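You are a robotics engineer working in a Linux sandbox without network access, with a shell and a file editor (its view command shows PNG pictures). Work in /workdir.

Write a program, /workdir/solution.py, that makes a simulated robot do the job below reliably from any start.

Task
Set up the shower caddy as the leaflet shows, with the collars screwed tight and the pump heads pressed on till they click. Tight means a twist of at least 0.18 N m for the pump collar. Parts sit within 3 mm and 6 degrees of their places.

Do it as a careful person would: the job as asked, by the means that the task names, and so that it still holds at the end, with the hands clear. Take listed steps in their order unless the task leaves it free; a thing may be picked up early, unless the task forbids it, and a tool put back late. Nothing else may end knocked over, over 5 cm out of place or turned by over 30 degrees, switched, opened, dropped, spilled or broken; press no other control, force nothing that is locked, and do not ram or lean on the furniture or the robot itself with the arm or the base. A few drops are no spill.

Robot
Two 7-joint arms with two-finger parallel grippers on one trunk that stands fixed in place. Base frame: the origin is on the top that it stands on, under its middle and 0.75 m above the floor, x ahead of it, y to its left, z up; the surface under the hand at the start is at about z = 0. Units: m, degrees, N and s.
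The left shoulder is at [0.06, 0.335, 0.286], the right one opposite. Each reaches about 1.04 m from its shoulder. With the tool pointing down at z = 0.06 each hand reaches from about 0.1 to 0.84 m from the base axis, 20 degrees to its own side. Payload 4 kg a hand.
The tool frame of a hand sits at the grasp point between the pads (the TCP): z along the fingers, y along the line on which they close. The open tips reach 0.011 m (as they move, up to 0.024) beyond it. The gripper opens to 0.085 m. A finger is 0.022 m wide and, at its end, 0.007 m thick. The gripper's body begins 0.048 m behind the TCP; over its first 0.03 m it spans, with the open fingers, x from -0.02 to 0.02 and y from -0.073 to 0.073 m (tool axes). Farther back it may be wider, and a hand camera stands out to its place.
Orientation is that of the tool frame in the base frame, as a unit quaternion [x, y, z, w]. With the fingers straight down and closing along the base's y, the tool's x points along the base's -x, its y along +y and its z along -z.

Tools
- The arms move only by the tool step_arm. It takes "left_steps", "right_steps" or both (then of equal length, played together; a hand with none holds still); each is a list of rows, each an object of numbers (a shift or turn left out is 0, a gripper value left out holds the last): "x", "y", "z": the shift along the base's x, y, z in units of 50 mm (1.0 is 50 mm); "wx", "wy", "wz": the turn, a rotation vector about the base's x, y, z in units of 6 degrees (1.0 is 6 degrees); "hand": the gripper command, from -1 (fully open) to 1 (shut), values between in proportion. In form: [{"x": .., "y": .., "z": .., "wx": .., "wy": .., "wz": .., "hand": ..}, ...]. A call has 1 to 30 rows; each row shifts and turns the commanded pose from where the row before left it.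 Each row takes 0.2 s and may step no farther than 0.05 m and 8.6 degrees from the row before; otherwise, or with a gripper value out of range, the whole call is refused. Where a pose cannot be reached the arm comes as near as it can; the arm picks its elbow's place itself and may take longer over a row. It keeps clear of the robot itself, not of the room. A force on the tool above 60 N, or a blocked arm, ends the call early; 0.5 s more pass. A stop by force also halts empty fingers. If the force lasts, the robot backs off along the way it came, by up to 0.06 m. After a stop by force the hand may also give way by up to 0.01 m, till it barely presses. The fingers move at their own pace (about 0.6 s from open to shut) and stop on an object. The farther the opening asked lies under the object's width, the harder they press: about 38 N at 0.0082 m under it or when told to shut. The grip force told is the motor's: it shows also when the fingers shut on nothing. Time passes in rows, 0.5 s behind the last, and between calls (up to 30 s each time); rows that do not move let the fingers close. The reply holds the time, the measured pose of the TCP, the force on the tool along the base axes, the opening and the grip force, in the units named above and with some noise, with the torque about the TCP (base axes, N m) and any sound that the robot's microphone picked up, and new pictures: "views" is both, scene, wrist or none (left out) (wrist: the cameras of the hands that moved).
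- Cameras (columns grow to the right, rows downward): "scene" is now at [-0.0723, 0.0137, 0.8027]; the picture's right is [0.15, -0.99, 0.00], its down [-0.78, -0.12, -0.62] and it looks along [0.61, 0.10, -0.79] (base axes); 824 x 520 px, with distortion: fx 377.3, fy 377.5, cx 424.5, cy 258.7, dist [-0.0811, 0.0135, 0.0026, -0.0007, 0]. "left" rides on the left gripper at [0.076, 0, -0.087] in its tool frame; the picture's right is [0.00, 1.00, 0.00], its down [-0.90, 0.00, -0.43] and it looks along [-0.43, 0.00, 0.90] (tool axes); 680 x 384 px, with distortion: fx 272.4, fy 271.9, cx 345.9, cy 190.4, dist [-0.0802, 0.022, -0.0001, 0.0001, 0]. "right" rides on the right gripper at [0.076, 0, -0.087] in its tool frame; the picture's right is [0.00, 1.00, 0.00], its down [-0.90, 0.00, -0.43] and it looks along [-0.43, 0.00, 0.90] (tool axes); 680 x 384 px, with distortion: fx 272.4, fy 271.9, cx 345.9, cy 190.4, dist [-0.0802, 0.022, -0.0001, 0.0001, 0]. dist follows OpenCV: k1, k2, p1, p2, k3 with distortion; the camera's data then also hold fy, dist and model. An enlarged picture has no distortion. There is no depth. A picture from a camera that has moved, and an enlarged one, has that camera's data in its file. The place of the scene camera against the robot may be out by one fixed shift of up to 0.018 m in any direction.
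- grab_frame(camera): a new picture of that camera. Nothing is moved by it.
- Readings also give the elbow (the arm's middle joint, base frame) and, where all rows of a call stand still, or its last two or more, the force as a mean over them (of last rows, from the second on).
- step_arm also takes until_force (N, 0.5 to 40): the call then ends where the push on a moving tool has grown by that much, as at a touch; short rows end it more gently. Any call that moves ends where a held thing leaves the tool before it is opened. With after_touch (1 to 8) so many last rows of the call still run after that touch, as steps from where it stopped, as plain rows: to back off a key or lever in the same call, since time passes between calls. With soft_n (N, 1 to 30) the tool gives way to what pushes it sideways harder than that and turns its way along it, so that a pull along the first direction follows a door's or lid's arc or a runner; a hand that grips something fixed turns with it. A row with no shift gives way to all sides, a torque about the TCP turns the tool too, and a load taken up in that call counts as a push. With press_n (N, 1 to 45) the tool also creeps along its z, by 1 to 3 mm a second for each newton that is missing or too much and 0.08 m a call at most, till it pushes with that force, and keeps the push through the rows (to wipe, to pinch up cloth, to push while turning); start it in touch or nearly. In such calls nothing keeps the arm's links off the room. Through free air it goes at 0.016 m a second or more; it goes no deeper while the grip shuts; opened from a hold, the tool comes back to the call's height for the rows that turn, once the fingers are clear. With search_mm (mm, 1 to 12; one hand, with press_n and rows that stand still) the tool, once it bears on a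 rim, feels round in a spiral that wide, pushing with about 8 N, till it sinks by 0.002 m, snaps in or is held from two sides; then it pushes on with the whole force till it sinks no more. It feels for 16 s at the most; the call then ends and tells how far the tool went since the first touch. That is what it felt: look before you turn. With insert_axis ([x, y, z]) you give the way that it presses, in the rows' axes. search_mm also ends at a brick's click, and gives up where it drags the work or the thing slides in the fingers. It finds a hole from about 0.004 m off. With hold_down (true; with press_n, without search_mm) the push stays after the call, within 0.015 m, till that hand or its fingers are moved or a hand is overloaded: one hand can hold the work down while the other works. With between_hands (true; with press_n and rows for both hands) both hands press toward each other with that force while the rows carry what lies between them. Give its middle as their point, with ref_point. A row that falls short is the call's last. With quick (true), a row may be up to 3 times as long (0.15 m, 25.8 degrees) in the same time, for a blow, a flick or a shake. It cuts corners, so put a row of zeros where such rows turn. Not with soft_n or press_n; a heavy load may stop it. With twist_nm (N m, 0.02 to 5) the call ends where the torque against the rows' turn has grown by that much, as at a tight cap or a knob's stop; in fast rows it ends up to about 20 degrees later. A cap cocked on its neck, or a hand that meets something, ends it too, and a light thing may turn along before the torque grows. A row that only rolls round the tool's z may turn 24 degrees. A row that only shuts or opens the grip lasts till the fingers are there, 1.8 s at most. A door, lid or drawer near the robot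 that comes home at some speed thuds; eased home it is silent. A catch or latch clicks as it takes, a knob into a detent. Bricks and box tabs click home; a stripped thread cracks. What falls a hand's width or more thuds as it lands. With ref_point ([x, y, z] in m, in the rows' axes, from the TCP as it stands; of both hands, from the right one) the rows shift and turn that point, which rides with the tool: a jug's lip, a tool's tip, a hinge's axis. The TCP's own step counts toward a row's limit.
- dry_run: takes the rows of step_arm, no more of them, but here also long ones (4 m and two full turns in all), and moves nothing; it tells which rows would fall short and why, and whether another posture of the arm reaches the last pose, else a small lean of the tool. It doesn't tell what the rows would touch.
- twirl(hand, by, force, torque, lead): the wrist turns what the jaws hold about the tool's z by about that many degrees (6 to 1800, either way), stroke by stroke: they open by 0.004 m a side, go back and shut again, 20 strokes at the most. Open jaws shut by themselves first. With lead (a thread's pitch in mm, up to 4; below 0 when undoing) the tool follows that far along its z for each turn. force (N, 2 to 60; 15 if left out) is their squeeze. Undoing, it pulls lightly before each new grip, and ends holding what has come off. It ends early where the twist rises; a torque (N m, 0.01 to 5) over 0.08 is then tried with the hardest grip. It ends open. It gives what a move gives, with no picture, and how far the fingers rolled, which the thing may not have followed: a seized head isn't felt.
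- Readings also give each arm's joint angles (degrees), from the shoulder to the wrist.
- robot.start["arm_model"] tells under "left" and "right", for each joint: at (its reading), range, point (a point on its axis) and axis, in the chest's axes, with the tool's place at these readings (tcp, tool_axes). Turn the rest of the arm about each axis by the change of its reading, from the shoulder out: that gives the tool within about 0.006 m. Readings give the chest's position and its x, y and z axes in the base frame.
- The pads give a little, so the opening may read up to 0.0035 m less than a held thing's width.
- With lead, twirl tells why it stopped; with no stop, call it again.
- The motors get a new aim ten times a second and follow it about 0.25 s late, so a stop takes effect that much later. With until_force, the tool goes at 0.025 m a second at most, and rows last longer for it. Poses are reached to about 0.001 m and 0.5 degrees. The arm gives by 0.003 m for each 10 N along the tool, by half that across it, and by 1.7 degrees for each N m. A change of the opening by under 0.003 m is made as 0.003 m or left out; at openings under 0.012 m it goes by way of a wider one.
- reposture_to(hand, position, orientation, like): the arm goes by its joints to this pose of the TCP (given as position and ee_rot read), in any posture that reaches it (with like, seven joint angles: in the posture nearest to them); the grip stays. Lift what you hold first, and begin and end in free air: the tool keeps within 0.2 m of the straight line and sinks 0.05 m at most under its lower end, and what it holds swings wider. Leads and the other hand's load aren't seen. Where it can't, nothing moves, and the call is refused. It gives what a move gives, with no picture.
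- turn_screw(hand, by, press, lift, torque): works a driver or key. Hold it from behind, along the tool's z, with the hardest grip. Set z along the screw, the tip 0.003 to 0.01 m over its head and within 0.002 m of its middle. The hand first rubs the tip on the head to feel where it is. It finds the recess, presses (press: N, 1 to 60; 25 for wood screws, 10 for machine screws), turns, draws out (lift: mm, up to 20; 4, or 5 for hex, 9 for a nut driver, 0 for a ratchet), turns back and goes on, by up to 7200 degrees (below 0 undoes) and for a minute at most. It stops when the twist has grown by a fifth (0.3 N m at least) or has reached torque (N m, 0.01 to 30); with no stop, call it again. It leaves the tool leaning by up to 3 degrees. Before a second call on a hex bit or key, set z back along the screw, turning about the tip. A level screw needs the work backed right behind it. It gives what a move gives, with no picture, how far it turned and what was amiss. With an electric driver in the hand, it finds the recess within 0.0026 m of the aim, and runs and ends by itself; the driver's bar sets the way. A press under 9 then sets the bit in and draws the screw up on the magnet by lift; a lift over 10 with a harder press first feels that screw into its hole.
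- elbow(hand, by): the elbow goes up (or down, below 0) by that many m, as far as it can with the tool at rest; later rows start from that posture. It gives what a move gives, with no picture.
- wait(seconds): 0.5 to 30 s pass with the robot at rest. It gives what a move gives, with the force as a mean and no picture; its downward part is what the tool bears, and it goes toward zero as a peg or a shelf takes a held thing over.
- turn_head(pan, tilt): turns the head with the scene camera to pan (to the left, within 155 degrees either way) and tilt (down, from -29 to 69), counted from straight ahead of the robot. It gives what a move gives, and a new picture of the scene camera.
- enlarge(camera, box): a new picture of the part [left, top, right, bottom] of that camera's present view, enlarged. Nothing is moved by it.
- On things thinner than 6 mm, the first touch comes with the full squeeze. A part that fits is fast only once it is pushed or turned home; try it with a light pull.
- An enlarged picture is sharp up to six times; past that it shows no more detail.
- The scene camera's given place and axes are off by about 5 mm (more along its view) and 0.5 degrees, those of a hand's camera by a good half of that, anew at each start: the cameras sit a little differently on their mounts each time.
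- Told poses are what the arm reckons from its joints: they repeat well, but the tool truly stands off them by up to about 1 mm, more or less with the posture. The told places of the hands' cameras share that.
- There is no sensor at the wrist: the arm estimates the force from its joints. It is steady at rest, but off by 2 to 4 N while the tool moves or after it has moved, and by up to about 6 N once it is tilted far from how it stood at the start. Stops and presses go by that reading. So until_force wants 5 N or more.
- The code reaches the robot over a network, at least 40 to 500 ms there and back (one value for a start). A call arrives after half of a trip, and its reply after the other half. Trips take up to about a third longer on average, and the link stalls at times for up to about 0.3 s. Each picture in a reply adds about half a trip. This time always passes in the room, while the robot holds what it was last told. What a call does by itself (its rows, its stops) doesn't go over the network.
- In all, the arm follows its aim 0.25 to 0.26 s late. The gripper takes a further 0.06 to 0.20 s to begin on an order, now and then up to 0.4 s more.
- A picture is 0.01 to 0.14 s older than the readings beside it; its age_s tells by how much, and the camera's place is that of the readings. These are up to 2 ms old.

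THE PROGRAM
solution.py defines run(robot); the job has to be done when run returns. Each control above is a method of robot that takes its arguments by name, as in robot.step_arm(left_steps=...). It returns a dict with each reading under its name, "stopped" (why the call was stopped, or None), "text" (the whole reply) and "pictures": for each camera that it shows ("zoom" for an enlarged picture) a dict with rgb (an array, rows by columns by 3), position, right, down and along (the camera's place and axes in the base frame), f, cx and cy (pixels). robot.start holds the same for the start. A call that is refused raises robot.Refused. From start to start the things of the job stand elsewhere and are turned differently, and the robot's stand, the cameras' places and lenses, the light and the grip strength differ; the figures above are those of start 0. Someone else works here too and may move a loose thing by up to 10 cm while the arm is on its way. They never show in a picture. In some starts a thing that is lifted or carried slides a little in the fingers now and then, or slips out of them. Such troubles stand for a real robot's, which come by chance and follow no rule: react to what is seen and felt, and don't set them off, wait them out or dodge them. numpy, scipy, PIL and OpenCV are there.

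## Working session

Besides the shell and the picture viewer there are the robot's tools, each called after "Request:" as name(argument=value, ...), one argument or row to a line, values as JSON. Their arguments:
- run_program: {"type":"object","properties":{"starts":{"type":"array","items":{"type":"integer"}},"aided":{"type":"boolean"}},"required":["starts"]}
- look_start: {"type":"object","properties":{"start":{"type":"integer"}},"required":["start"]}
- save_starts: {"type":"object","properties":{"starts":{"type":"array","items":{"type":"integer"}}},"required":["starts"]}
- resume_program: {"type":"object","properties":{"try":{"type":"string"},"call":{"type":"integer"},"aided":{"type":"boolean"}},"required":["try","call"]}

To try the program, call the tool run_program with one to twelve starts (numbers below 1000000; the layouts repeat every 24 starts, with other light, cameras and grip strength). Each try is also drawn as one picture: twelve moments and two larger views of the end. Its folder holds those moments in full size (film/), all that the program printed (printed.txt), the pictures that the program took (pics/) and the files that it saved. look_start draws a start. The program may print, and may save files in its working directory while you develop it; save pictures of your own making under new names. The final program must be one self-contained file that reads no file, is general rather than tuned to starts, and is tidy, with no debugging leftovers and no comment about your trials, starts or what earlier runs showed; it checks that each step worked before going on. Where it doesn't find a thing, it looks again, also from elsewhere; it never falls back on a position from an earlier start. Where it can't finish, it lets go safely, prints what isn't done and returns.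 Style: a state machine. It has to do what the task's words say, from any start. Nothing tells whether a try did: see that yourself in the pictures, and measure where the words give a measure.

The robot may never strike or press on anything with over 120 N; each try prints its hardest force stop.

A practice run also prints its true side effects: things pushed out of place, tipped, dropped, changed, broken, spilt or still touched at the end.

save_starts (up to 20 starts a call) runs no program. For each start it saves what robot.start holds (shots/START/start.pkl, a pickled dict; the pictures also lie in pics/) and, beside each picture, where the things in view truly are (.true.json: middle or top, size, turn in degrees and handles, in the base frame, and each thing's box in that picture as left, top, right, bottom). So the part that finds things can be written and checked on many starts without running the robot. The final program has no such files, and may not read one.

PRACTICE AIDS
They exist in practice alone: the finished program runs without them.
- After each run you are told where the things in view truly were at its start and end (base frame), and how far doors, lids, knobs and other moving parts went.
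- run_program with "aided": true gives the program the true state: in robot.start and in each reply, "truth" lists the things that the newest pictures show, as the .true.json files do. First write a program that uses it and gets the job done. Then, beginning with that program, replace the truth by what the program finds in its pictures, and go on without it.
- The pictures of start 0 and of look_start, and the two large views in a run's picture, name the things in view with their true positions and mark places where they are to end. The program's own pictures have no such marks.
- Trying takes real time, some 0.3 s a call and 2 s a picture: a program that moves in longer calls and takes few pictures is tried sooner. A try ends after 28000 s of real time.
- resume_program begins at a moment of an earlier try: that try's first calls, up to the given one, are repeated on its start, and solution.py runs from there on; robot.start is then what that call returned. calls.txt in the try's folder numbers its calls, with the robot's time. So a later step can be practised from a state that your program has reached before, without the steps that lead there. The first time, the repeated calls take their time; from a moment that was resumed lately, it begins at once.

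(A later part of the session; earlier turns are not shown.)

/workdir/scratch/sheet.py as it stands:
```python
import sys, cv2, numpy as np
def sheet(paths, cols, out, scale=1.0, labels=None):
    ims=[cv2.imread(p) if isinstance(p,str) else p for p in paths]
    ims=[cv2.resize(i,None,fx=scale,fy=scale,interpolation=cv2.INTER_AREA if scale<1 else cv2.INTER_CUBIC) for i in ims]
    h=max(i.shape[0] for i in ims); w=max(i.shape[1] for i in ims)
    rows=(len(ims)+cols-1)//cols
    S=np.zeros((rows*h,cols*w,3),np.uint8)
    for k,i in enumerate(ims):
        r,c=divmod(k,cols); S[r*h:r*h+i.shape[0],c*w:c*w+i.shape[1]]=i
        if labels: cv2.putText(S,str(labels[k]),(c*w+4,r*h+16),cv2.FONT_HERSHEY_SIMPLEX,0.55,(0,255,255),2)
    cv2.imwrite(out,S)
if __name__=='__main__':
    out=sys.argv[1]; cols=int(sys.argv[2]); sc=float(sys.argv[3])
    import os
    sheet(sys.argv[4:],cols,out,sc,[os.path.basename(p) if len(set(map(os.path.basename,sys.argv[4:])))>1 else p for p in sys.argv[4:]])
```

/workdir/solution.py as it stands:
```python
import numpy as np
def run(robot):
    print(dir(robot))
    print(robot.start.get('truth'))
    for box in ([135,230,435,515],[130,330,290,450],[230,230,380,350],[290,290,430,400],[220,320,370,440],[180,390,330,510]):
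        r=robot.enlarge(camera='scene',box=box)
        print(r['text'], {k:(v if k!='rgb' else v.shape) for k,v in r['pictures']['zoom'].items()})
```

```bash
cd /workdir && mkdir -p dev && cat > dev/probe_lib.py <<'E'
import numpy as np, time, pickle, json
from scipy.spatial.transform import Rotation as Rot
np.set_printoptions(precision=4, suppress=True, linewidth=160)
def unit(v):
    v=np.asarray(v,float); return v/np.linalg.norm(v)
def rz(d): return Rot.from_euler('z',d,degrees=True).as_matrix()
DOWN=np.diag([-1.,1,-1])
CAM_P=np.array([0.076,0,-0.087])
CAM_R=np.array([[0,1,0],[-.9028,0,-.4301],[-.4301,0,.9028]]).T
class P:
    def __init__(s,robot):
        s.r=robot; s.last=robot.start; s.log=[]
        s.cmd={h:s.pose(h) for h in('left','right')}
    def pose(s,h):
        return np.array(s.last[h+'_position']),Rot.from_quat(s.last[h+'_ee_rot']).as_matrix()
    def call(s,name,**k):
        t=time.time()
        r=getattr(s.r,name)(**k)
        if 'left_position' in r: s.last=r
        return r
    def rows(s,h,p,R,step=0.045,turn=8.0,hand=None,frm=None):
        p0,R0=frm or s.cmd[h]
        d=np.asarray(p)-p0; w=np.degrees(Rot.from_matrix(R@R0.T).as_rotvec())
        n=max(1,int(np.ceil(max(np.linalg.norm(d)/step,np.linalg.norm(w)/turn))))
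        row=dict(zip(('x','y','z','wx','wy','wz'),map(float,np.r_[d/n/.05,w/n/6])))
        if hand is not None: row['hand']=hand
        return [dict(row) for _ in range(n)]
    def move(s,h,p,R=None,step=0.045,turn=8.0,hand=None,**k):
        if R is None: R=s.cmd[h][1]
        s.cmd[h]=s.pose(h)
        rows=s.rows(h,p,R,step,turn,hand)
        while rows:
            r=s.call('step_arm',**{h+'_steps':rows[:30]},**k); rows=rows[30:]
            if r['stopped']: print('STOP',r['stopped']); break
        s.cmd[h]=(np.array(p,float),R)
        q,Q=s.pose(h)
        print('move',h,np.array(p),'err',(q-p)*1000,np.degrees(Rot.from_matrix(Q@R.T).magnitude()).round(2),'q',s.last[h+'_joint angles'],'t',s.last['t'])
        return r
    def campose(s,target,az,el,dist):
        """camera looks toward azimuth az, el degrees below level"""
        a=np.array([np.cos(np.radians(az))*np.cos(np.radians(el)),np.sin(np.radians(az))*np.cos(np.radians(el)),-np.sin(np.radians(el))])
        right=rz(az)@np.array([0,1.,0]); down=np.cross(a,right)
        Rc=np.c_[right,down,a]; R=Rc@CAM_R.T
        u,_,vt=np.linalg.svd(R); R=u@vt
        return np.asarray(target)-a*dist-R@CAM_P,R
    def zoom(s,h,pt,half,tag=''):
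        p,R=s.pose(h); c=(R@CAM_R).T@(np.asarray(pt)-p-R@CAM_P)
        x,y=c[0]/c[2],c[1]/c[2]; k=1-0.08*(x*x+y*y)+0.022*(x*x+y*y)**2
        u,v=346+272.4*x*k,190+272*y*k; hh=half/c[2]*272; hw=hh*680/384
        box=[int(np.clip(u-hw,0,679)),int(np.clip(v-hh,0,383)),int(np.clip(u+hw,1,680)),int(np.clip(v+hh,1,384))]
        r=s.call('enlarge',camera=h,box=box)
        s.log.append((tag,h,r['pictures']['zoom'],s.pose(h),s.last[h+'_width'],r.get('truth')))
        return r
    def grab(s,h,tag=''):
        r=s.call('grab_frame',camera=h)
        s.log.append((tag,h,r['pictures'][h],s.pose(h) if h!='scene' else None,s.last[h+'_width'] if h!='scene' else None,r.get('truth')))
        return r
    def save(s):
        pickle.dump(s.log,open('log.pkl','wb'))
E
cat > dev/p1.py <<'E'
def run(robot):
    s=P(robot)
    T=robot.start['truth']
    for t in T: print(t)
    cad=[t for t in T if t['name']=='shower caddy'][0]
    c=np.array(cad['centre']); ax=rz(cad['yaw'])@np.array([1.,0,0])
    s.move('left',[0.45,0.3,0.35],DOWN)
    h='right'
    for az,el in((0,90),(40,65),(-40,65),(0,65)):
        s.move(h,*s.campose(c,az,el,0.36)); r=s.grab(h,'caddy')
        if az==0 and el==90: print(r['text'],r.keys())
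        for k in(-1,1): s.zoom(h,c+ax*k*0.085,0.095,'caddy')
    for az,el in((0,88),(0,50),(-50,55)):
        s.move(h,*s.campose([0.5,-0.41,0.03],az,el,0.36)); r=s.grab(h,'rb')
        for t in r['truth']:
            if t['name'] in('refill bottle','drip dish','soap grid','olive soap') : s.zoom(h,t['centre'],0.07,t['name'])
        s.zoom(h,[0.48,-0.41,0.02],0.06,'plates')
    s.move(h,[0.45,-0.35,0.35],DOWN)
    h='left'
    for az,el in((0,88),(0,50),(50,50)):
        s.move(h,*s.campose([0.52,0.23,0.05],az,el,0.36)); r=s.grab(h,'lb')
        print([ (t['name'],t['centre'],t['yaw']) for t in r['truth']])
        for t in r['truth']:
            if t['name'] in('pump collar','hand brush') : s.zoom(h,t['centre'],0.045,t['name'])
        s.zoom(h,[0.42,0.23,0.1],0.08,'tubes')
        s.zoom(h,[0.55,0.23,0.03],0.06,'heads')
    s.save()
E
cat dev/probe_lib.py dev/p1.py > solution.py
```

```text
(no output)
```

Request:
run_program(
  starts=[22],
  aided=true,
)

```text
start 22: the program ran to its end; ended at 40 s after 63 calls; force stops 0; side effects: none; picture: runs/005_start22/film.png
truly, at the start (base frame, m): shower caddy middle [0.501, -0.13, 0.015], turned -162.0 degrees; refill bottle middle [0.37, -0.374, 0.068], turned -78.0 degrees; pump tube middle [0.405, 0.195, 0.084], turned 90.0 degrees; name plate middle [0.465, -0.301, 0.021], turned 86.0 degrees; refill bottle middle [0.39, -0.296, 0.068], turned 86.0 degrees; pump tube middle [0.405, 0.27, 0.084], turned 90.0 degrees; name plate middle [0.456, -0.45, 0.021], turned 86.0 degrees; refill bottle middle [0.402, -0.468, 0.068], turned 76.0 degrees; pump tube middle [0.405, 0.345, 0.084], turned 90.0 degrees; name plate middle [0.461, -0.376, 0.021], turned 86.0 degrees; drip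 dish middle [0.546, -0.456, 0.023], turned 86.0 degrees; soap grid middle [0.551, -0.376, 0.02], turned 86.0 degrees; olive soap middle [0.555, -0.301, 0.023], turned 86.0 degrees; hand brush middle [0.611, 0.353, 0.054], turned 60.0 degrees; pump collar middle [0.625, 0.222, 0.019], turned 172.0 degrees; pump head middle [0.54, 0.195, 0.032], turned 90.0 degrees
truly, at the end (base frame, m): shower caddy middle [0.501, -0.13, 0.015], turned -162.0 degrees; refill bottle middle [0.37, -0.374, 0.068], turned -78.0 degrees; pump tube middle [0.405, 0.195, 0.084], turned 90.0 degrees; name plate middle [0.465, -0.301, 0.021], turned 86.0 degrees; refill bottle middle [0.39, -0.296, 0.068], turned 86.0 degrees; pump tube middle [0.405, 0.27, 0.084], turned 90.0 degrees; name plate middle [0.456, -0.45, 0.021], turned 86.0 degrees; refill bottle middle [0.402, -0.468, 0.068], turned 76.0 degrees; pump tube middle [0.405, 0.345, 0.084], turned 90.0 degrees; name plate middle [0.461, -0.376, 0.021], turned 86.0 degrees; drip dish middle [0.546, -0.456, 0.023], turned 86.0 degrees; soap grid middle [0.551, -0.376, 0.02], turned 86.0 degrees; olive soap middle [0.555, -0.301, 0.023], turned 86.0 degrees; hand brush middle [0.611, 0.353, 0.054], turned 60.0 degrees; pump collar middle [0.625, 0.222, 0.019], turned 172.0 degrees; pump head middle [0.54, 0.195, 0.032], turned 90.0 degrees
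 [-1.2, 48.4, -31.7, 43.4, 14.6, 114.5, 157.7] t 30.9
[('shower caddy', [0.501, -0.13, 0.015], -162.0), ('refill bottle', [0.37, -0.374, 0.068], -78.0), ('pump tube', [0.405, 0.195, 0.084], 90.0), ('name plate', [0.465, -0.301, 0.021], 86.0), ('refill bottle', [0.39, -0.296, 0.068], 86.0), ('pump tube', [0.405, 0.27, 0.084], 90.0), ('name plate', [0.456, -0.45, 0.021], 86.0), ('refill bottle', [0.402, -0.468, 0.068], 76.0), ('pump tube', [0.405, 0.345, 0.084], 90.0), ('name plate', [0.461, -0.376, 0.021], 86.0), ('drip dish', [0.546, -0.456, 0.023], 86.0), ('soap grid', [0.551, -0.376, 0.02], 86.0), ('olive soap', [0.555, -0.301, 0.023], 86.0), ('hand brush', [0.611, 0.353, 0.054], 60.0), ('pump collar', [0.625, 0.222, 0.019], 172.0), ('pump head', [0.54, 0.195, 0.032], 90.0)]
move left [0.384  0.23   0.2606] err [ 0.111   0.7    -0.0202] 0.45 q [-18.7, -1.0, -39.6, 118.6, 6.6, 48.6, 155.3] t 34.1
[('shower caddy', [0.501, -0.13, 0.015], -162.0), ('refill bottle', [0.37, -0.374, 0.068], -78.0), ('pump tube', [0.405, 0.195, 0.084], 90.0), ('name plate', [0.465, -0.301, 0.021], 86.0), ('refill bottle', [0.39, -0.296, 0.068], 86.0), ('pump tube', [0.405, 0.27, 0.084], 90.0), ('name plate', [0.456, -0.45, 0.021], 86.0), ('refill bottle', [0.402, -0.468, 0.068], 76.0), ('pump tube', [0.405, 0.345, 0.084], 90.0), ('name plate', [0.461, -0.376, 0.021], 86.0), ('drip dish', [0.546, -0.456, 0.023], 86.0), ('soap grid', [0.551, -0.376, 0.02], 86.0), ('olive soap', [0.555, -0.301, 0.023], 86.0), ('hand brush', [0.611, 0.353, 0.054], 60.0), ('pump collar', [0.625, 0.222, 0.019], 172.0), ('pump head', [0.54, 0.195, 0.032], 90.0)]
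move left [0.4326 0.1258 0.2606] err [-0.1738  1.0905  0.7798] 0.67 q [17.4, 20.1, -29.0, 95.2, 25.3, 70.0, 76.1] t 38.4
[('shower caddy', [0.501, -0.13, 0.015], -162.0), ('refill bottle', [0.37, -0.374, 0.068], -78.0), ('pump tube', [0.405, 0.195, 0.084], 90.0), ('name plate', [0.465, -0.301, 0.021], 86.0), ('refill bottle', [0.39, -0.296, 0.068], 86.0), ('pump tube', [0.405, 0.27, 0.084], 90.0), ('name plate', [0.456, -0.45, 0.021], 86.0), ('refill bottle', [0.402, -0.468, 0.068], 76.0), ('pump tube', [0.405, 0.345, 0.084], 90.0), ('name plate', [0.461, -0.376, 0.021], 86.0), ('drip dish', [0.546, -0.456, 0.023], 86.0), ('soap grid', [0.551, -0.376, 0.02], 86.0), ('olive soap', [0.555, -0.301, 0.023], 86.0), ('hand brush', [0.611, 0.353, 0.054], 60.0), ('pump collar', [0.625, 0.222, 0.019], 172.0), ('pump head', [0.54, 0.195, 0.032], 90.0)]
```

```bash
cd /workdir; grep -v "^\[(\|^{" runs/005_start22/printed.txt | cut -c1-400; ls runs/005_start22; python3 - <<'E'
import pickle,sys,cv2
sys.path.insert(0,'scratch')
from sheet import sheet
L=pickle.load(open('runs/005_start22/log.pkl','rb'))
print([(i,l[0],l[2]['rgb'].shape[:2],round(l[2]['f'])) for i,l in enumerate(L)])
ids=[0,1,2,3,4,5,9,10]
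sheet([L[i][2]['rgb'][...,::-1] for i in ids],2,'scratch/a.png',labels=ids)
E
```

```text
move left [0.45 0.3  0.35] err [ 0.  -1.3 -0.8] 0.11 q [-23.0, 13.9, -35.7, 85.5, 8.1, 83.3, 167.2] t 2.2
move right [ 0.5322 -0.13    0.2638] err [-0.3936 -0.9    -0.2707] 0.47 q [2.8, 59.0, -58.0, 40.5, 30.2, 115.7, 138.7] t 3.7
taken dict_keys(['stopped', 'text', 'taken', 'truth', 'pictures'])
move right [ 0.4421 -0.1794  0.2536] err [1.0813 0.9073 0.5542] 0.5 q [-24.4, 39.2, -79.2, 94.5, 39.3, 80.1, 160.2] t 7.2
move right [ 0.4421 -0.0806  0.2536] err [-1.5187 -0.3073 -0.8458] 0.25 q [0.0, 31.8, -53.0, 87.1, 25.6, 73.9, 83.9] t 11.6
move right [ 0.4241 -0.13    0.2536] err [ 0.5641 -0.5    -0.0458] 0.16 q [-14.1, 32.8, -67.4, 93.8, 30.7, 74.9, 121.7] t 14.2
move right [ 0.5225 -0.41    0.2797] err [-0.3926 -0.9    -0.5078] 0.21 q [-29.0, 52.2, -59.3, 53.9, 36.2, 114.6, 163.4] t 17.1
move right [ 0.364  -0.41    0.2406] err [0.411  1.7    0.1798] 0.37 q [-90.8, 39.1, -110.5, 124.1, 47.3, 63.9, 140.7] t 21.2
move right [ 0.4247 -0.3203  0.2517] err [0.494  0.7681 0.1271] 0.27 q [-46.9, 21.8, -72.6, 108.1, 33.0, 66.2, 91.9] t 25.3
move right [ 0.45 -0.35  0.35] err [-0.3 -1.6  0.2] 0.43 q [-54.2, 35.0, -89.9, 85.1, 34.9, 93.6, 147.1] t 29.5
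move left [0.5425 0.23   0.2997] err [-0.4926 -0.4     0.3922] 0.24 q [-1.2, 48.4, -31.7, 43.4, 14.6, 114.5, 157.7] t 30.9
move left [0.384  0.23   0.2606] err [ 0.111   0.7    -0.0202] 0.45 q [-18.7, -1.0, -39.6, 118.6, 6.6, 48.6, 155.3] t 34.1
move left [0.4326 0.1258 0.2606] err [-0.1738  1.0905  0.7798] 0.67 q [17.4, 20.1, -29.0, 95.2, 25.3, 70.0, 76.1] t 38.4
calls.txt
film
film.png
log.pkl
pics
printed.txt
solution.py
[(0, 'caddy', (384, 680), 272), (1, 'caddy', (385, 680), 704), (2, 'caddy', (385, 680), 700), (3, 'caddy', (384, 680), 272), (4, 'caddy', (385, 680), 769), (5, 'caddy', (385, 680), 629), (6, 'caddy', (384, 680), 272), (7, 'caddy', (385, 680), 742), (8, 'caddy', (385, 680), 658), (9, 'caddy', (384, 680), 272), (10, 'caddy', (385, 680), 773), (11, 'caddy', (385, 680), 633), (12, 'rb', (384, 680), 272), (13, 'refill bottle', (385, 680), 820), (14, 'refill bottle', (385, 680), 811), (15, 'refill bottle', (385, 680), 836), (16, 'drip dish', (385, 680), 983), (17, 'soap grid', (385, 680), 995), (18, 'olive soap', (385, 680), 977), (19, 'plates', (385, 680), 1165), (20, 'rb', (384, 680), 272), (21, 'refill bottle', (385, 680), 643), (22, 'refill bottle', (385, 680), 668), (23, 'refill bottle', (385, 680), 698), (24, 'drip dish', (385, 680), 1066), (25, 'soap grid', (385, 680), 1084), (26, 'olive soap', (385, 680), 1070), (27, 'plates', (385, 680), 1123), (28, 'rb', (384, 680), 272), (29, 'refill bottle', (385, 680), 691), (30, 'refill bottle', (385, 680), 620), (31, 'refill bottle', (385, 680), 841), (32, 'drip dish', (385, 680), 1086), (33, 'soap grid', (385, 680), 1000), (34, 'olive soap', (385, 680), 888), (35, 'plates', (385, 680), 1137), (36, 'lb', (384, 680), 272), (37, 'hand brush', (385, 680), 1463), (38, 'pump collar', (385, 680), 1649), (39, 'tubes',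 (385, 680), 705), (40, 'heads', (385, 680), 1205), (41, 'lb', (384, 680), 272), (42, 'hand brush', (385, 680), 1732), (43, 'pump collar', (385, 680), 1916), (44, 'tubes', (385, 680), 593), (45, 'heads', (385, 680), 1251), (46, 'lb', (384, 680), 272), (47, 'hand brush', (385, 680), 1897), (48, 'pump collar', (385, 680), 1773), (49, 'tubes', (385, 680), 642), (50, 'heads', (385, 680), 1219)]
```

View /workdir/scratch/a.png

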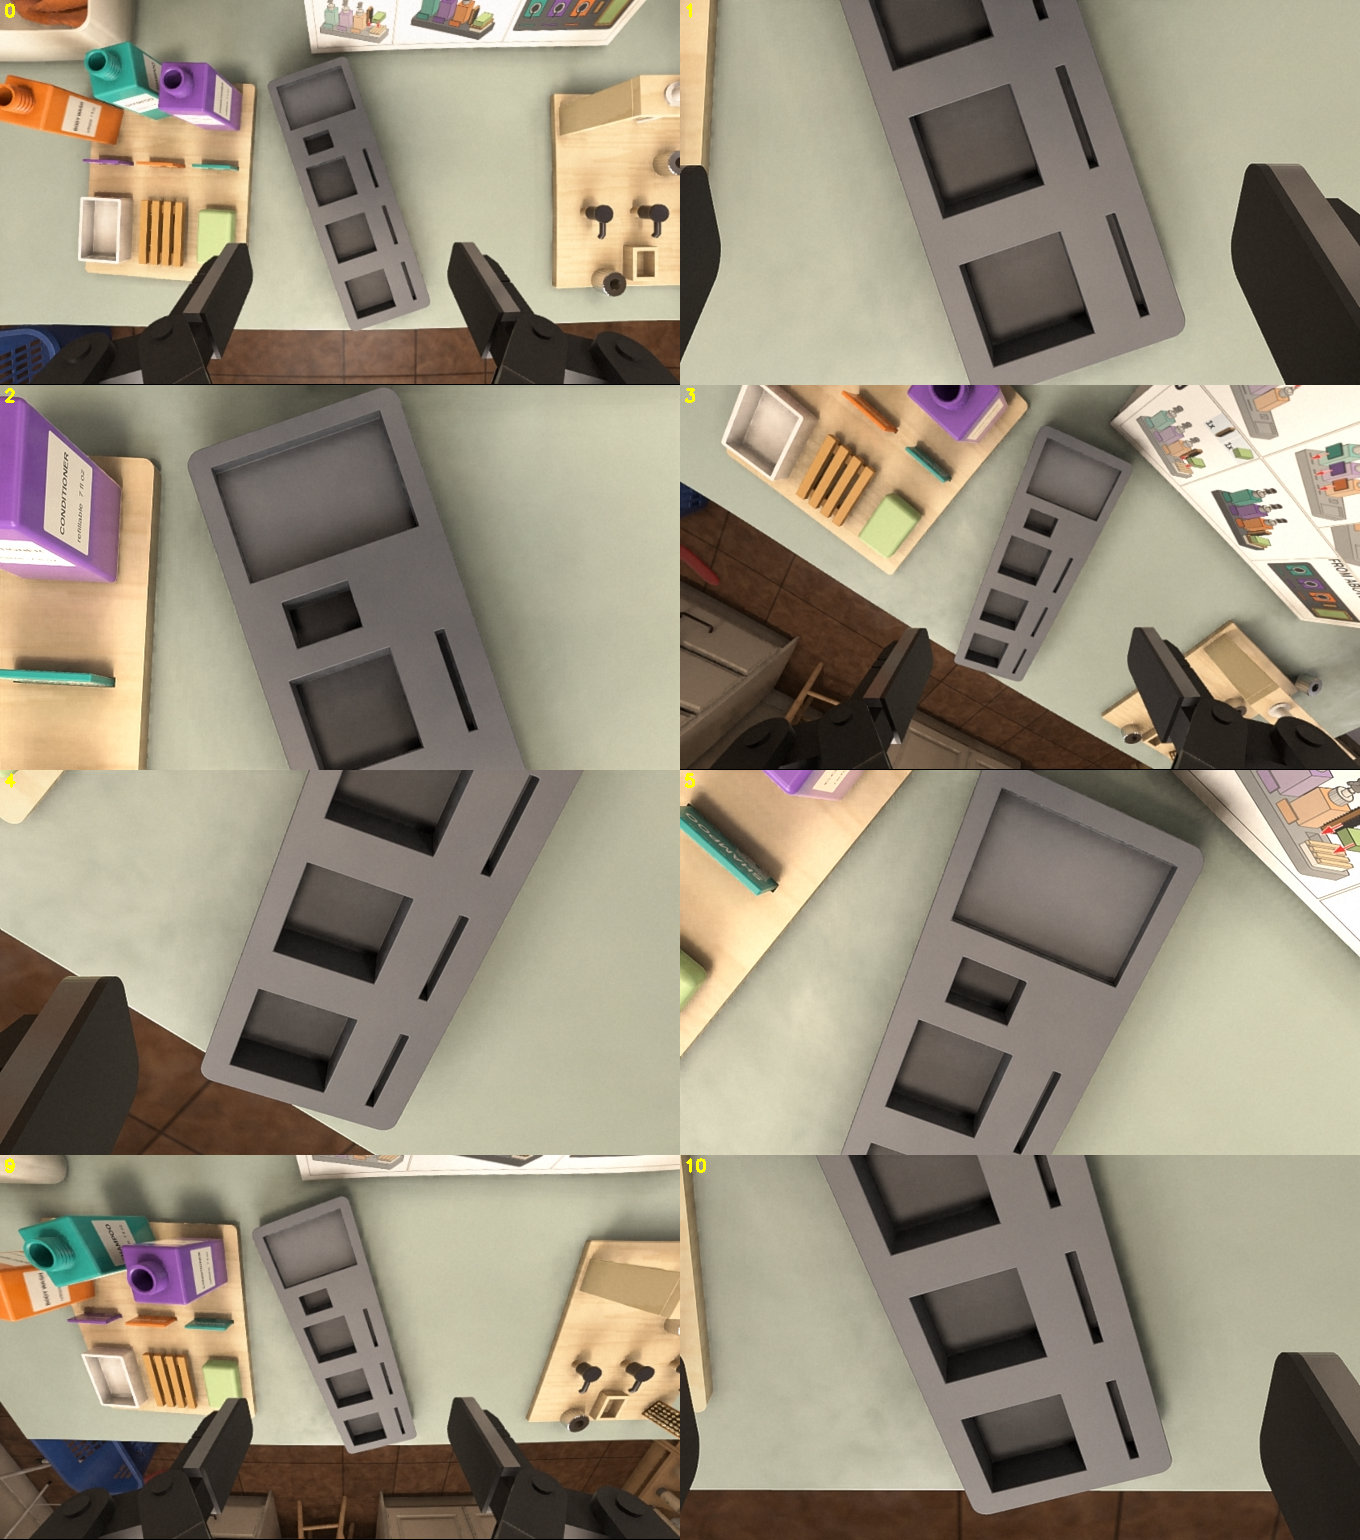

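```bash
cd /workdir && cat > scratch/show.py <<'E'
import pickle,sys,cv2
sys.path.insert(0,'/workdir/scratch')
from sheet import sheet
L=pickle.load(open(sys.argv[1]+'/log.pkl','rb'))
ids=list(map(int,sys.argv[3:]))
sheet([L[i][2]['rgb'][...,::-1] for i in ids],2,sys.argv[2],labels=ids)
E
python3 scratch/show.py runs/005_start22 scratch/a.png 14 22 16 24 17 33 34 35;  python3 scratch/show.py runs/005_start22 scratch/b.png 36 41 42 47 38 48 44 50
```

```text
(no output)
```

View /workdir/scratch/a.png

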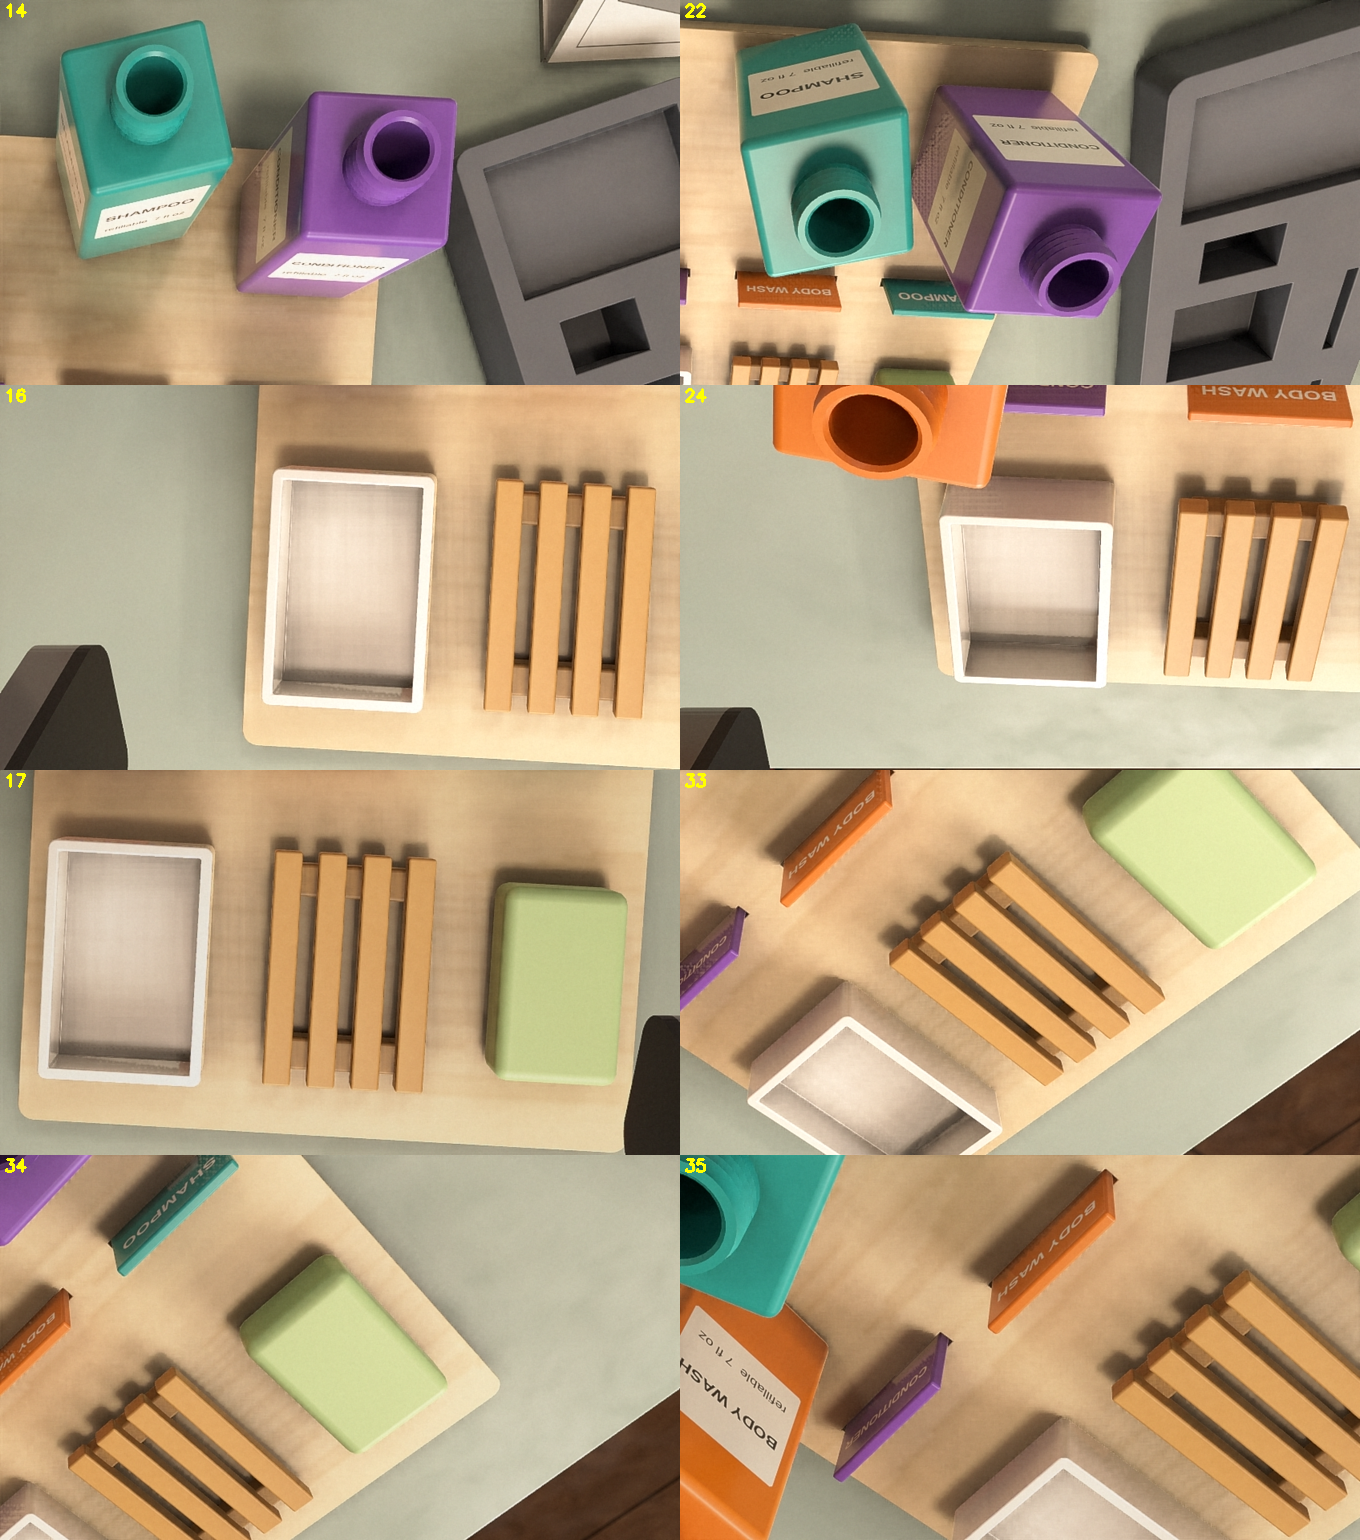

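View /workdir/scratch/b.png

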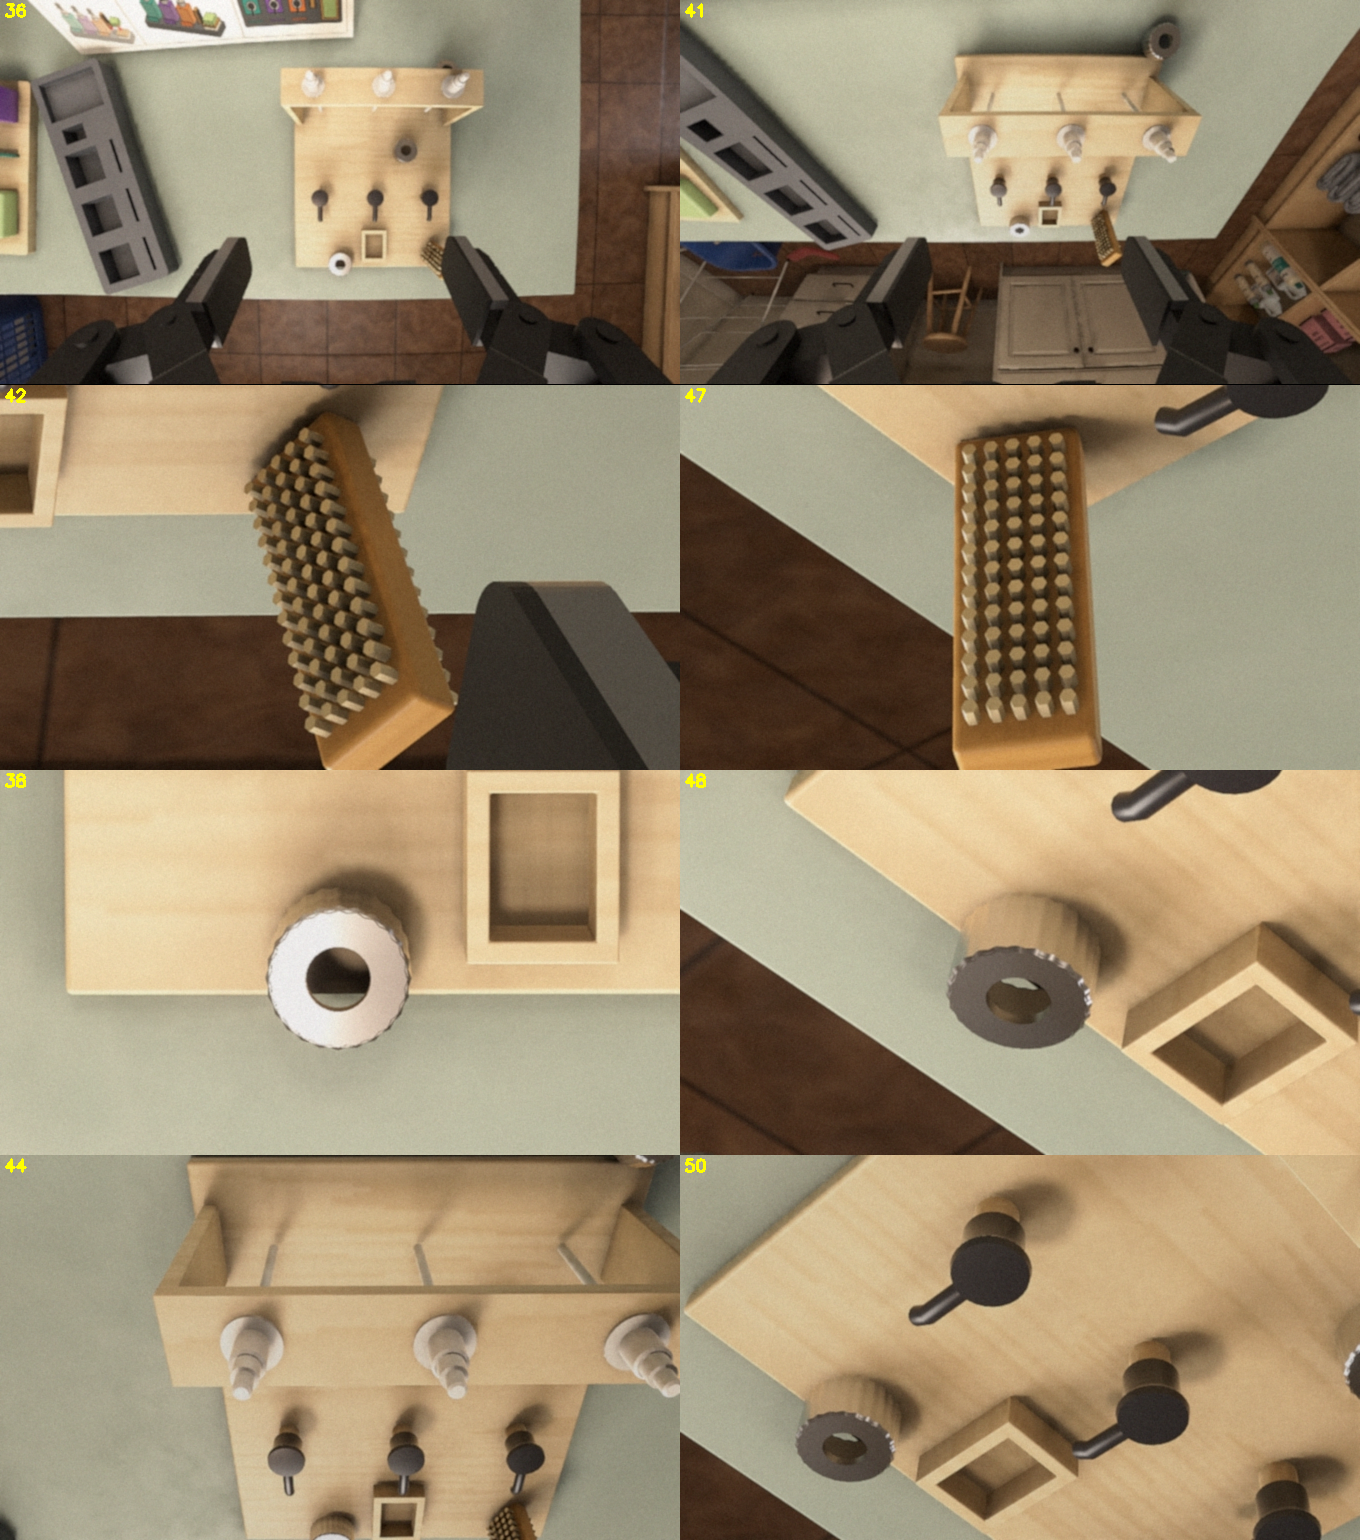

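```bash
cd /workdir
python3 - <<'E'
import pickle,numpy as np
from scipy.spatial.transform import Rotation as Rot
np.set_printoptions(precision=4,suppress=True,linewidth=150)
for s in (0,17):
  d=pickle.load(open(f'shots/{s}/start.pkl','rb'))
  for h in('left','right'):
    m=d['arm_model'][h]; P=np.array(m['point']);A=np.array(m['axis']);q=-np.radians(m['at'])
    R=np.eye(3);t=np.zeros(3);out=[]
    for i in range(7):
        out.append(np.r_[R@P[i]+t,R@A[i]])
        Ri=Rot.from_rotvec(A[i]*q[i]).as_matrix()
        t=t+R@(P[i]-Ri@P[i]);R=R@Ri
    if s==0: print(h);print(np.array(out))
    print(R@m['tcp']+t, R@np.array(m['tool_axes']).T)
for s in range(24):
    d=pickle.load(open(f'shots/{s}/start.pkl','rb'))
    print(s,d['left_position'],d['right_position'],d['right_ee_rot'],np.round(d['right_joint angles']),d['head pan, tilt'],[ (p['rgb'].shape[:2],p['f']) for p in d['pictures'].values()][:2])
E
```

```text
left
[[ 0.06    0.33   -0.1283  0.      0.     -1.    ]
 [ 0.06    0.3354  0.     -0.0001  1.      0.    ]
 [ 0.06    0.3417  0.2104  0.      0.      1.    ]
 [ 0.06    0.3354  0.4208 -0.0001  1.     -0.    ]
 [ 0.0601  0.329   0.6291  0.0001  0.0001  1.    ]
 [ 0.0601  0.3289  0.7351 -0.0001  1.     -0.0001]
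 [ 0.0601  0.3287  0.9025  0.      0.      1.    ]]
[0.0601 0.3287 1.0446] [[-1.      0.0001  0.    ]
 [-0.0001 -1.      0.    ]
 [ 0.      0.      1.    ]]
right
[[ 0.06   -0.33   -0.1283  0.      0.      1.    ]
 [ 0.06   -0.3353  0.     -0.      1.0001  0.    ]
 [ 0.0599 -0.3417  0.2104  0.     -0.     -1.    ]
 [ 0.0599 -0.3354  0.4208 -0.0002  1.      0.    ]
 [ 0.0599 -0.329   0.6293  0.0001  0.0001 -1.    ]
 [ 0.0599 -0.3289  0.7352 -0.0002  1.      0.0001]
 [ 0.0599 -0.3287  0.9027  0.0001  0.     -1.    ]]
[ 0.0598 -0.3286  1.0447] [[-1.      0.0002 -0.0001]
 [-0.0002 -1.     -0.    ]
 [-0.0001 -0.      1.    ]]
[0.06   0.3286 1.0446] [[-1.      0.0001 -0.0001]
 [-0.0001 -1.      0.    ]
 [-0.0001  0.      1.    ]]
[ 0.06   -0.3288  1.0446] [[-1.      0.0002 -0.0001]
 [-0.0002 -1.      0.    ]
 [-0.0002  0.      1.    ]]
0 [0.4337, 0.1525, 0.2735] [0.4226, -0.1821, 0.3104] [0.0, 1.0, 0.0, 0.0] [-18.  19. -54.  91.  16.  78. 142.] [8.8, 51.7] [((520, 824), 377.3), ((384, 680), 272.4)]
1 [0.338, 0.1646, 0.3712] [0.4463, -0.1127, 0.2857] [0.0, 1.0, -0.001, 0.0] [  6.  23. -34.  86.  13.  75. 138.] [-11.6, 54.9] [((520, 824), 404.9), ((384, 680), 272.4)]
2 [0.4182, 0.1889, 0.3427] [0.3565, -0.1208, 0.3648] [0.0, 1.0, 0.0, 0.001] [ 15.   8. -23.  88.   3.  85. 142.] [-10.6, 55.2] [((520, 824), 456.7), ((384, 680), 272.4)]
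3 [0.4294, 0.1631, 0.3103] [0.4618, -0.2872, 0.3499] [0.0, 1.0, 0.0, 0.001] [-41.  30. -79.  83.  30.  91. 145.] [-7.1, 54.5] [((520, 824), 392.0), ((384, 680), 272.4)]
4 [0.3586, 0.1131, 0.3556] [0.495, -0.225, 0.2735] [0.0, 1.0, 0.0, 0.001] [-20.  30. -54.  86.  25.  77. 144.] [-18.0, 45.7] [((520, 824), 380.1), ((384, 680), 272.4)]
5 [0.4274, 0.1696, 0.3606] [0.4995, -0.2169, 0.3041] [0.0, 1.0, 0.0, 0.001] [-22.  32. -61.  81.  28.  84. 141.] [-2.9, 56.5] [((520, 824), 413.5), ((384, 680), 272.4)]
6 [0.4921, 0.2302, 0.2881] [0.4278, -0.169, 0.3242] [0.0, 1.0, 0.0, 0.0] [ -6.  17. -40.  88.  11.  80. 146.] [5.2, 57.0] [((520, 824), 385.5), ((384, 680), 272.4)]
7 [0.5273, 0.2619, 0.2681] [0.4299, -0.1637, 0.3618] [0.0, 1.0, 0.0, 0.0] [-10.  18. -48.  81.  13.  87. 143.] [-17.2, 61.7] [((520, 824), 403.3), ((384, 680), 272.4)]
8 [0.4255, 0.1729, 0.3191] [0.489, -0.2368, 0.2768] [0.0, 1.0, 0.0, 0.001] [-26.  31. -61.  87.  28.  78. 142.] [-13.7, 58.5] [((520, 824), 448.8), ((384, 680), 272.4)]
9 [0.4443, 0.119, 0.2785] [0.4991, -0.3353, 0.2783] [0.0, 1.0, 0.0, 0.0] [  32.   23.   48.   90.  -18.   75. -162.] [-21.9, 56.4] [((520, 824), 374.0), ((384, 680), 272.4)]
10 [0.4163, 0.1956, 0.3164] [0.4248, -0.1759, 0.3578] [0.0, 1.0, 0.0, 0.0] [ -8.  15. -41.  83.  10.  85. 147.] [4.6, 58.1] [((520, 824), 399.2), ((384, 680), 272.4)]
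11 [0.4256, 0.1752, 0.3715] [0.4409, -0.1313, 0.3464] [-0.001, 1.0, -0.001, -0.001] [  4.  19. -34.  79.  11.  85. 143.] [-10.1, 51.1] [((520, 824), 386.7), ((384, 680), 272.4)]
12 [0.4148, 0.198, 0.2924] [0.4142, -0.2005, 0.3641] [0.0, 1.0, 0.0, 0.0] [-30.  21. -72.  85.  20.  88. 139.] [-10.2, 49.4] [((520, 824), 375.6), ((384, 680), 272.4)]
13 [0.4447, 0.1159, 0.3214] [0.413, -0.2027, 0.3634] [0.0, 1.0, 0.0, 0.0] [-31.  21. -73.  85.  20.  88. 139.] [-5.0, 54.0] [((520, 824), 447.1), ((384, 680), 272.4)]
14 [0.3683, 0.0764, 0.347] [0.4943, -0.2235, 0.2846] [0.0, 1.0, 0.0, -0.001] [-18.  28. -50.  84.  21.  78. 147.] [2.6, 55.9] [((520, 824), 432.2), ((384, 680), 272.4)]
15 [0.4387, 0.1363, 0.3506] [0.3866, -0.2493, 0.3581] [0.0, 1.0, -0.001, 0.0] [125. -30.  77.  95.  29.  92. 131.] [1.6, 58.1] [((520, 824), 418.3), ((384, 680), 272.4)]
16 [0.4363, 0.1467, 0.3169] [0.4284, -0.1673, 0.2766] [0.0, 1.0, 0.0, 0.0] [-10.  21. -46.  94.  16.  72. 141.] [-4.2, 56.3] [((520, 824), 377.1), ((384, 680), 272.4)]
17 [0.4308, 0.1603, 0.2788] [0.3988, -0.6608, 0.3342] [-0.001, 1.0, -0.001, 0.0] [ -23.   24.   35.   74.  -13.   86. -124.] [0.2, 55.1] [((520, 824), 430.2), ((384, 680), 272.4)]
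18 [0.4133, 0.2019, 0.3386] [0.4233, -0.1789, 0.2689] [0.002, 1.0, 0.0, -0.001] [-14.  20. -49.  96.  16.  70. 141.] [4.2, 56.8] [((520, 824), 476.0), ((384, 680), 272.4)]
19 [0.4269, 0.1708, 0.3723] [0.457, -0.2945, 0.3075] [0.001, 1.0, 0.0, 0.001] [-44.  36. -85.  90.  36.  87. 138.] [-7.5, 56.9] [((520, 824), 402.7), ((384, 680), 272.4)]
20 [0.4306, 0.1614, 0.3253] [0.4248, -0.1756, 0.3319] [-0.001, 1.0, 0.0, 0.0] [-12.  17. -46.  87.  12.  81. 145.] [-8.4, 55.3] [((520, 824), 388.6), ((384, 680), 272.4)]
21 [0.4299, 0.1645, 0.3561] [0.4893, -0.2359, 0.323] [0.0, 1.0, 0.0, 0.0] [-20.  25. -50.  81.  19.  83. 150.] [3.1, 62.2] [((520, 824), 435.1), ((384, 680), 272.4)]
22 [0.4388, 0.1371, 0.322] [0.472, -0.2699, 0.3236] [-0.001, 1.0, 0.0, 0.001] [-36.  30. -71.  85.  28.  86. 145.] [-19.5, 51.4] [((520, 824), 365.9), ((384, 680), 272.4)]
23 [0.4295, 0.1645, 0.3685] [0.4121, -0.2032, 0.362] [-0.001, 1.0, 0.001, -0.001] [-31.  21. -73.  86.  20.  88. 139.] [-7.0, 55.1] [((520, 824), 464.4), ((384, 680), 272.4)]
```

```bash
cd /workdir && cat >> dev/probe_lib.py <<'E'
def ry(d): return Rot.from_euler('y',d,degrees=True).as_matrix()
def ik(h,p,R):
    sg=1 if h=='left' else -1
    w=np.asarray(p)-0.3095*R[:,2]-np.array([.06,.3354*sg,.2856])
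    d=np.linalg.norm(w); a,b=.4208,.3144
    if d>0.728 or d<0.25: return None
    az=np.degrees(np.arctan2(w[1],w[0])+sg*np.arcsin(.0065/max(np.hypot(w[0],w[1]),.02)))
    q4=np.degrees(np.arccos((d*d-a*a-b*b)/(2*a*b)))
    q2=np.degrees(np.arctan2(np.hypot(w[0],w[1]),w[2])-np.arccos((a*a+d*d-b*b)/(2*a*d)))
    M=(rz(az)@ry(q2+q4)).T@R@rz(180)
    q5,q6,q7=Rot.from_matrix(M).as_euler('ZYZ',degrees=True)
    q=np.array([-sg*az,q2,0,q4,sg*q5,q6,sg*q7])
    if q6>113 or abs(q7)>170 or abs(q5)>170 or abs(az)>170: return None
    return q
def goto(s,h,p,R):
    q=ik(h,p,R)
    if q is None: return False
    t0=s.last['t']
    try: r=s.call('reposture_to',hand=h,position=[float(x) for x in p],orientation=[float(x) for x in Rot.from_matrix(R).as_quat()],like=[float(x) for x in q])
    except s.r.Refused as e:
        print('refused',h,p,q,e); return False
    pp,RR=s.pose(h)
    print('goto',h,np.round(p,3),'err',((pp-p)*1000).round(1),'q',q.round(),'dq',(np.array(r[h+'_joint angles'])-q).round(1),'dt',round(r['t']-t0,1),r['stopped'])
    return True
def look(s,h,target,az,el,dist,zmin=0.25):
    best=None
    for roll in range(0,360,15) if el>80 else (0,180,90,270):
        p,R=s.campose(target,az,el,dist)
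        a=R@CAM_R[:,2]; c=p+R@CAM_P
        R=Rot.from_rotvec(a*np.radians(roll)).as_matrix()@R; p=c-R@CAM_P
        q=ik(h,p,R)
        if q is None or p[2]<zmin or R[2,2]>-0.45: continue
        cost=abs(q[6])/180+(abs(np.sin(np.radians(roll)))*1.0)+R[2,2]*2
        if best is None or cost<best[0]: best=(cost,p,R)
    return best is not None and goto(s,h,best[1],best[2])
E
cat > dev/p2.py <<'E'
def run(robot):
    s=P(robot)
    T=robot.start['truth']
    tubes=[t for t in T if t['name']=='pump tube']; plates=[t for t in T if t['name']=='name plate']
    cad=[t for t in T if t['name']=='shower caddy'][0]
    yl=tubes[0]['yaw']-90; yr=plates[0]['yaw']-90
    C={'left':np.mean([t['centre'] for t in tubes],0)+rz(yl)@[0.085,0,0],'right':np.mean([t['centre'] for t in plates],0)}
    for h in C: C[h][2]=0.03
    for h,sg in(('left',1),('right',-1)):
        p,R=s.pose(h); s.move(h,[p[0],p[1],0.42],R)
    for h,sg in(('left',1),('right',-1)):
        goto(s,h,np.array([0.50,0.36*sg,0.42]),rz(180)@DOWN@np.eye(3) if 0 else ry(-12)@rz(180)@DOWN)
    s.call('wait',seconds=0.5)
    r=s.call('turn_head',pan=0,tilt=58); s.log.append(('scene','scene',r['pictures']['scene'],None,None,r.get('truth')))
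    for h in('left','right'): s.grab(h,'over')
    for h,y,sg in(('left',yl,1),('right',yr,-1)):
        n=0
        for az,el in((y,89),(y+180,62),(y+90,60),(y-90,60),(y,68)):
            if look(s,h,C[h],az,el,0.42):
                s.grab(h,'board'); s.zoom(h,C[h],0.17,'boardz')
        goto(s,h,np.array([0.45,0.40*sg,0.42]),ry(-12)@rz(180)@DOWN)
    s.save()
E
cat dev/probe_lib.py dev/p2.py > solution.py
```

```text
(no output)
```

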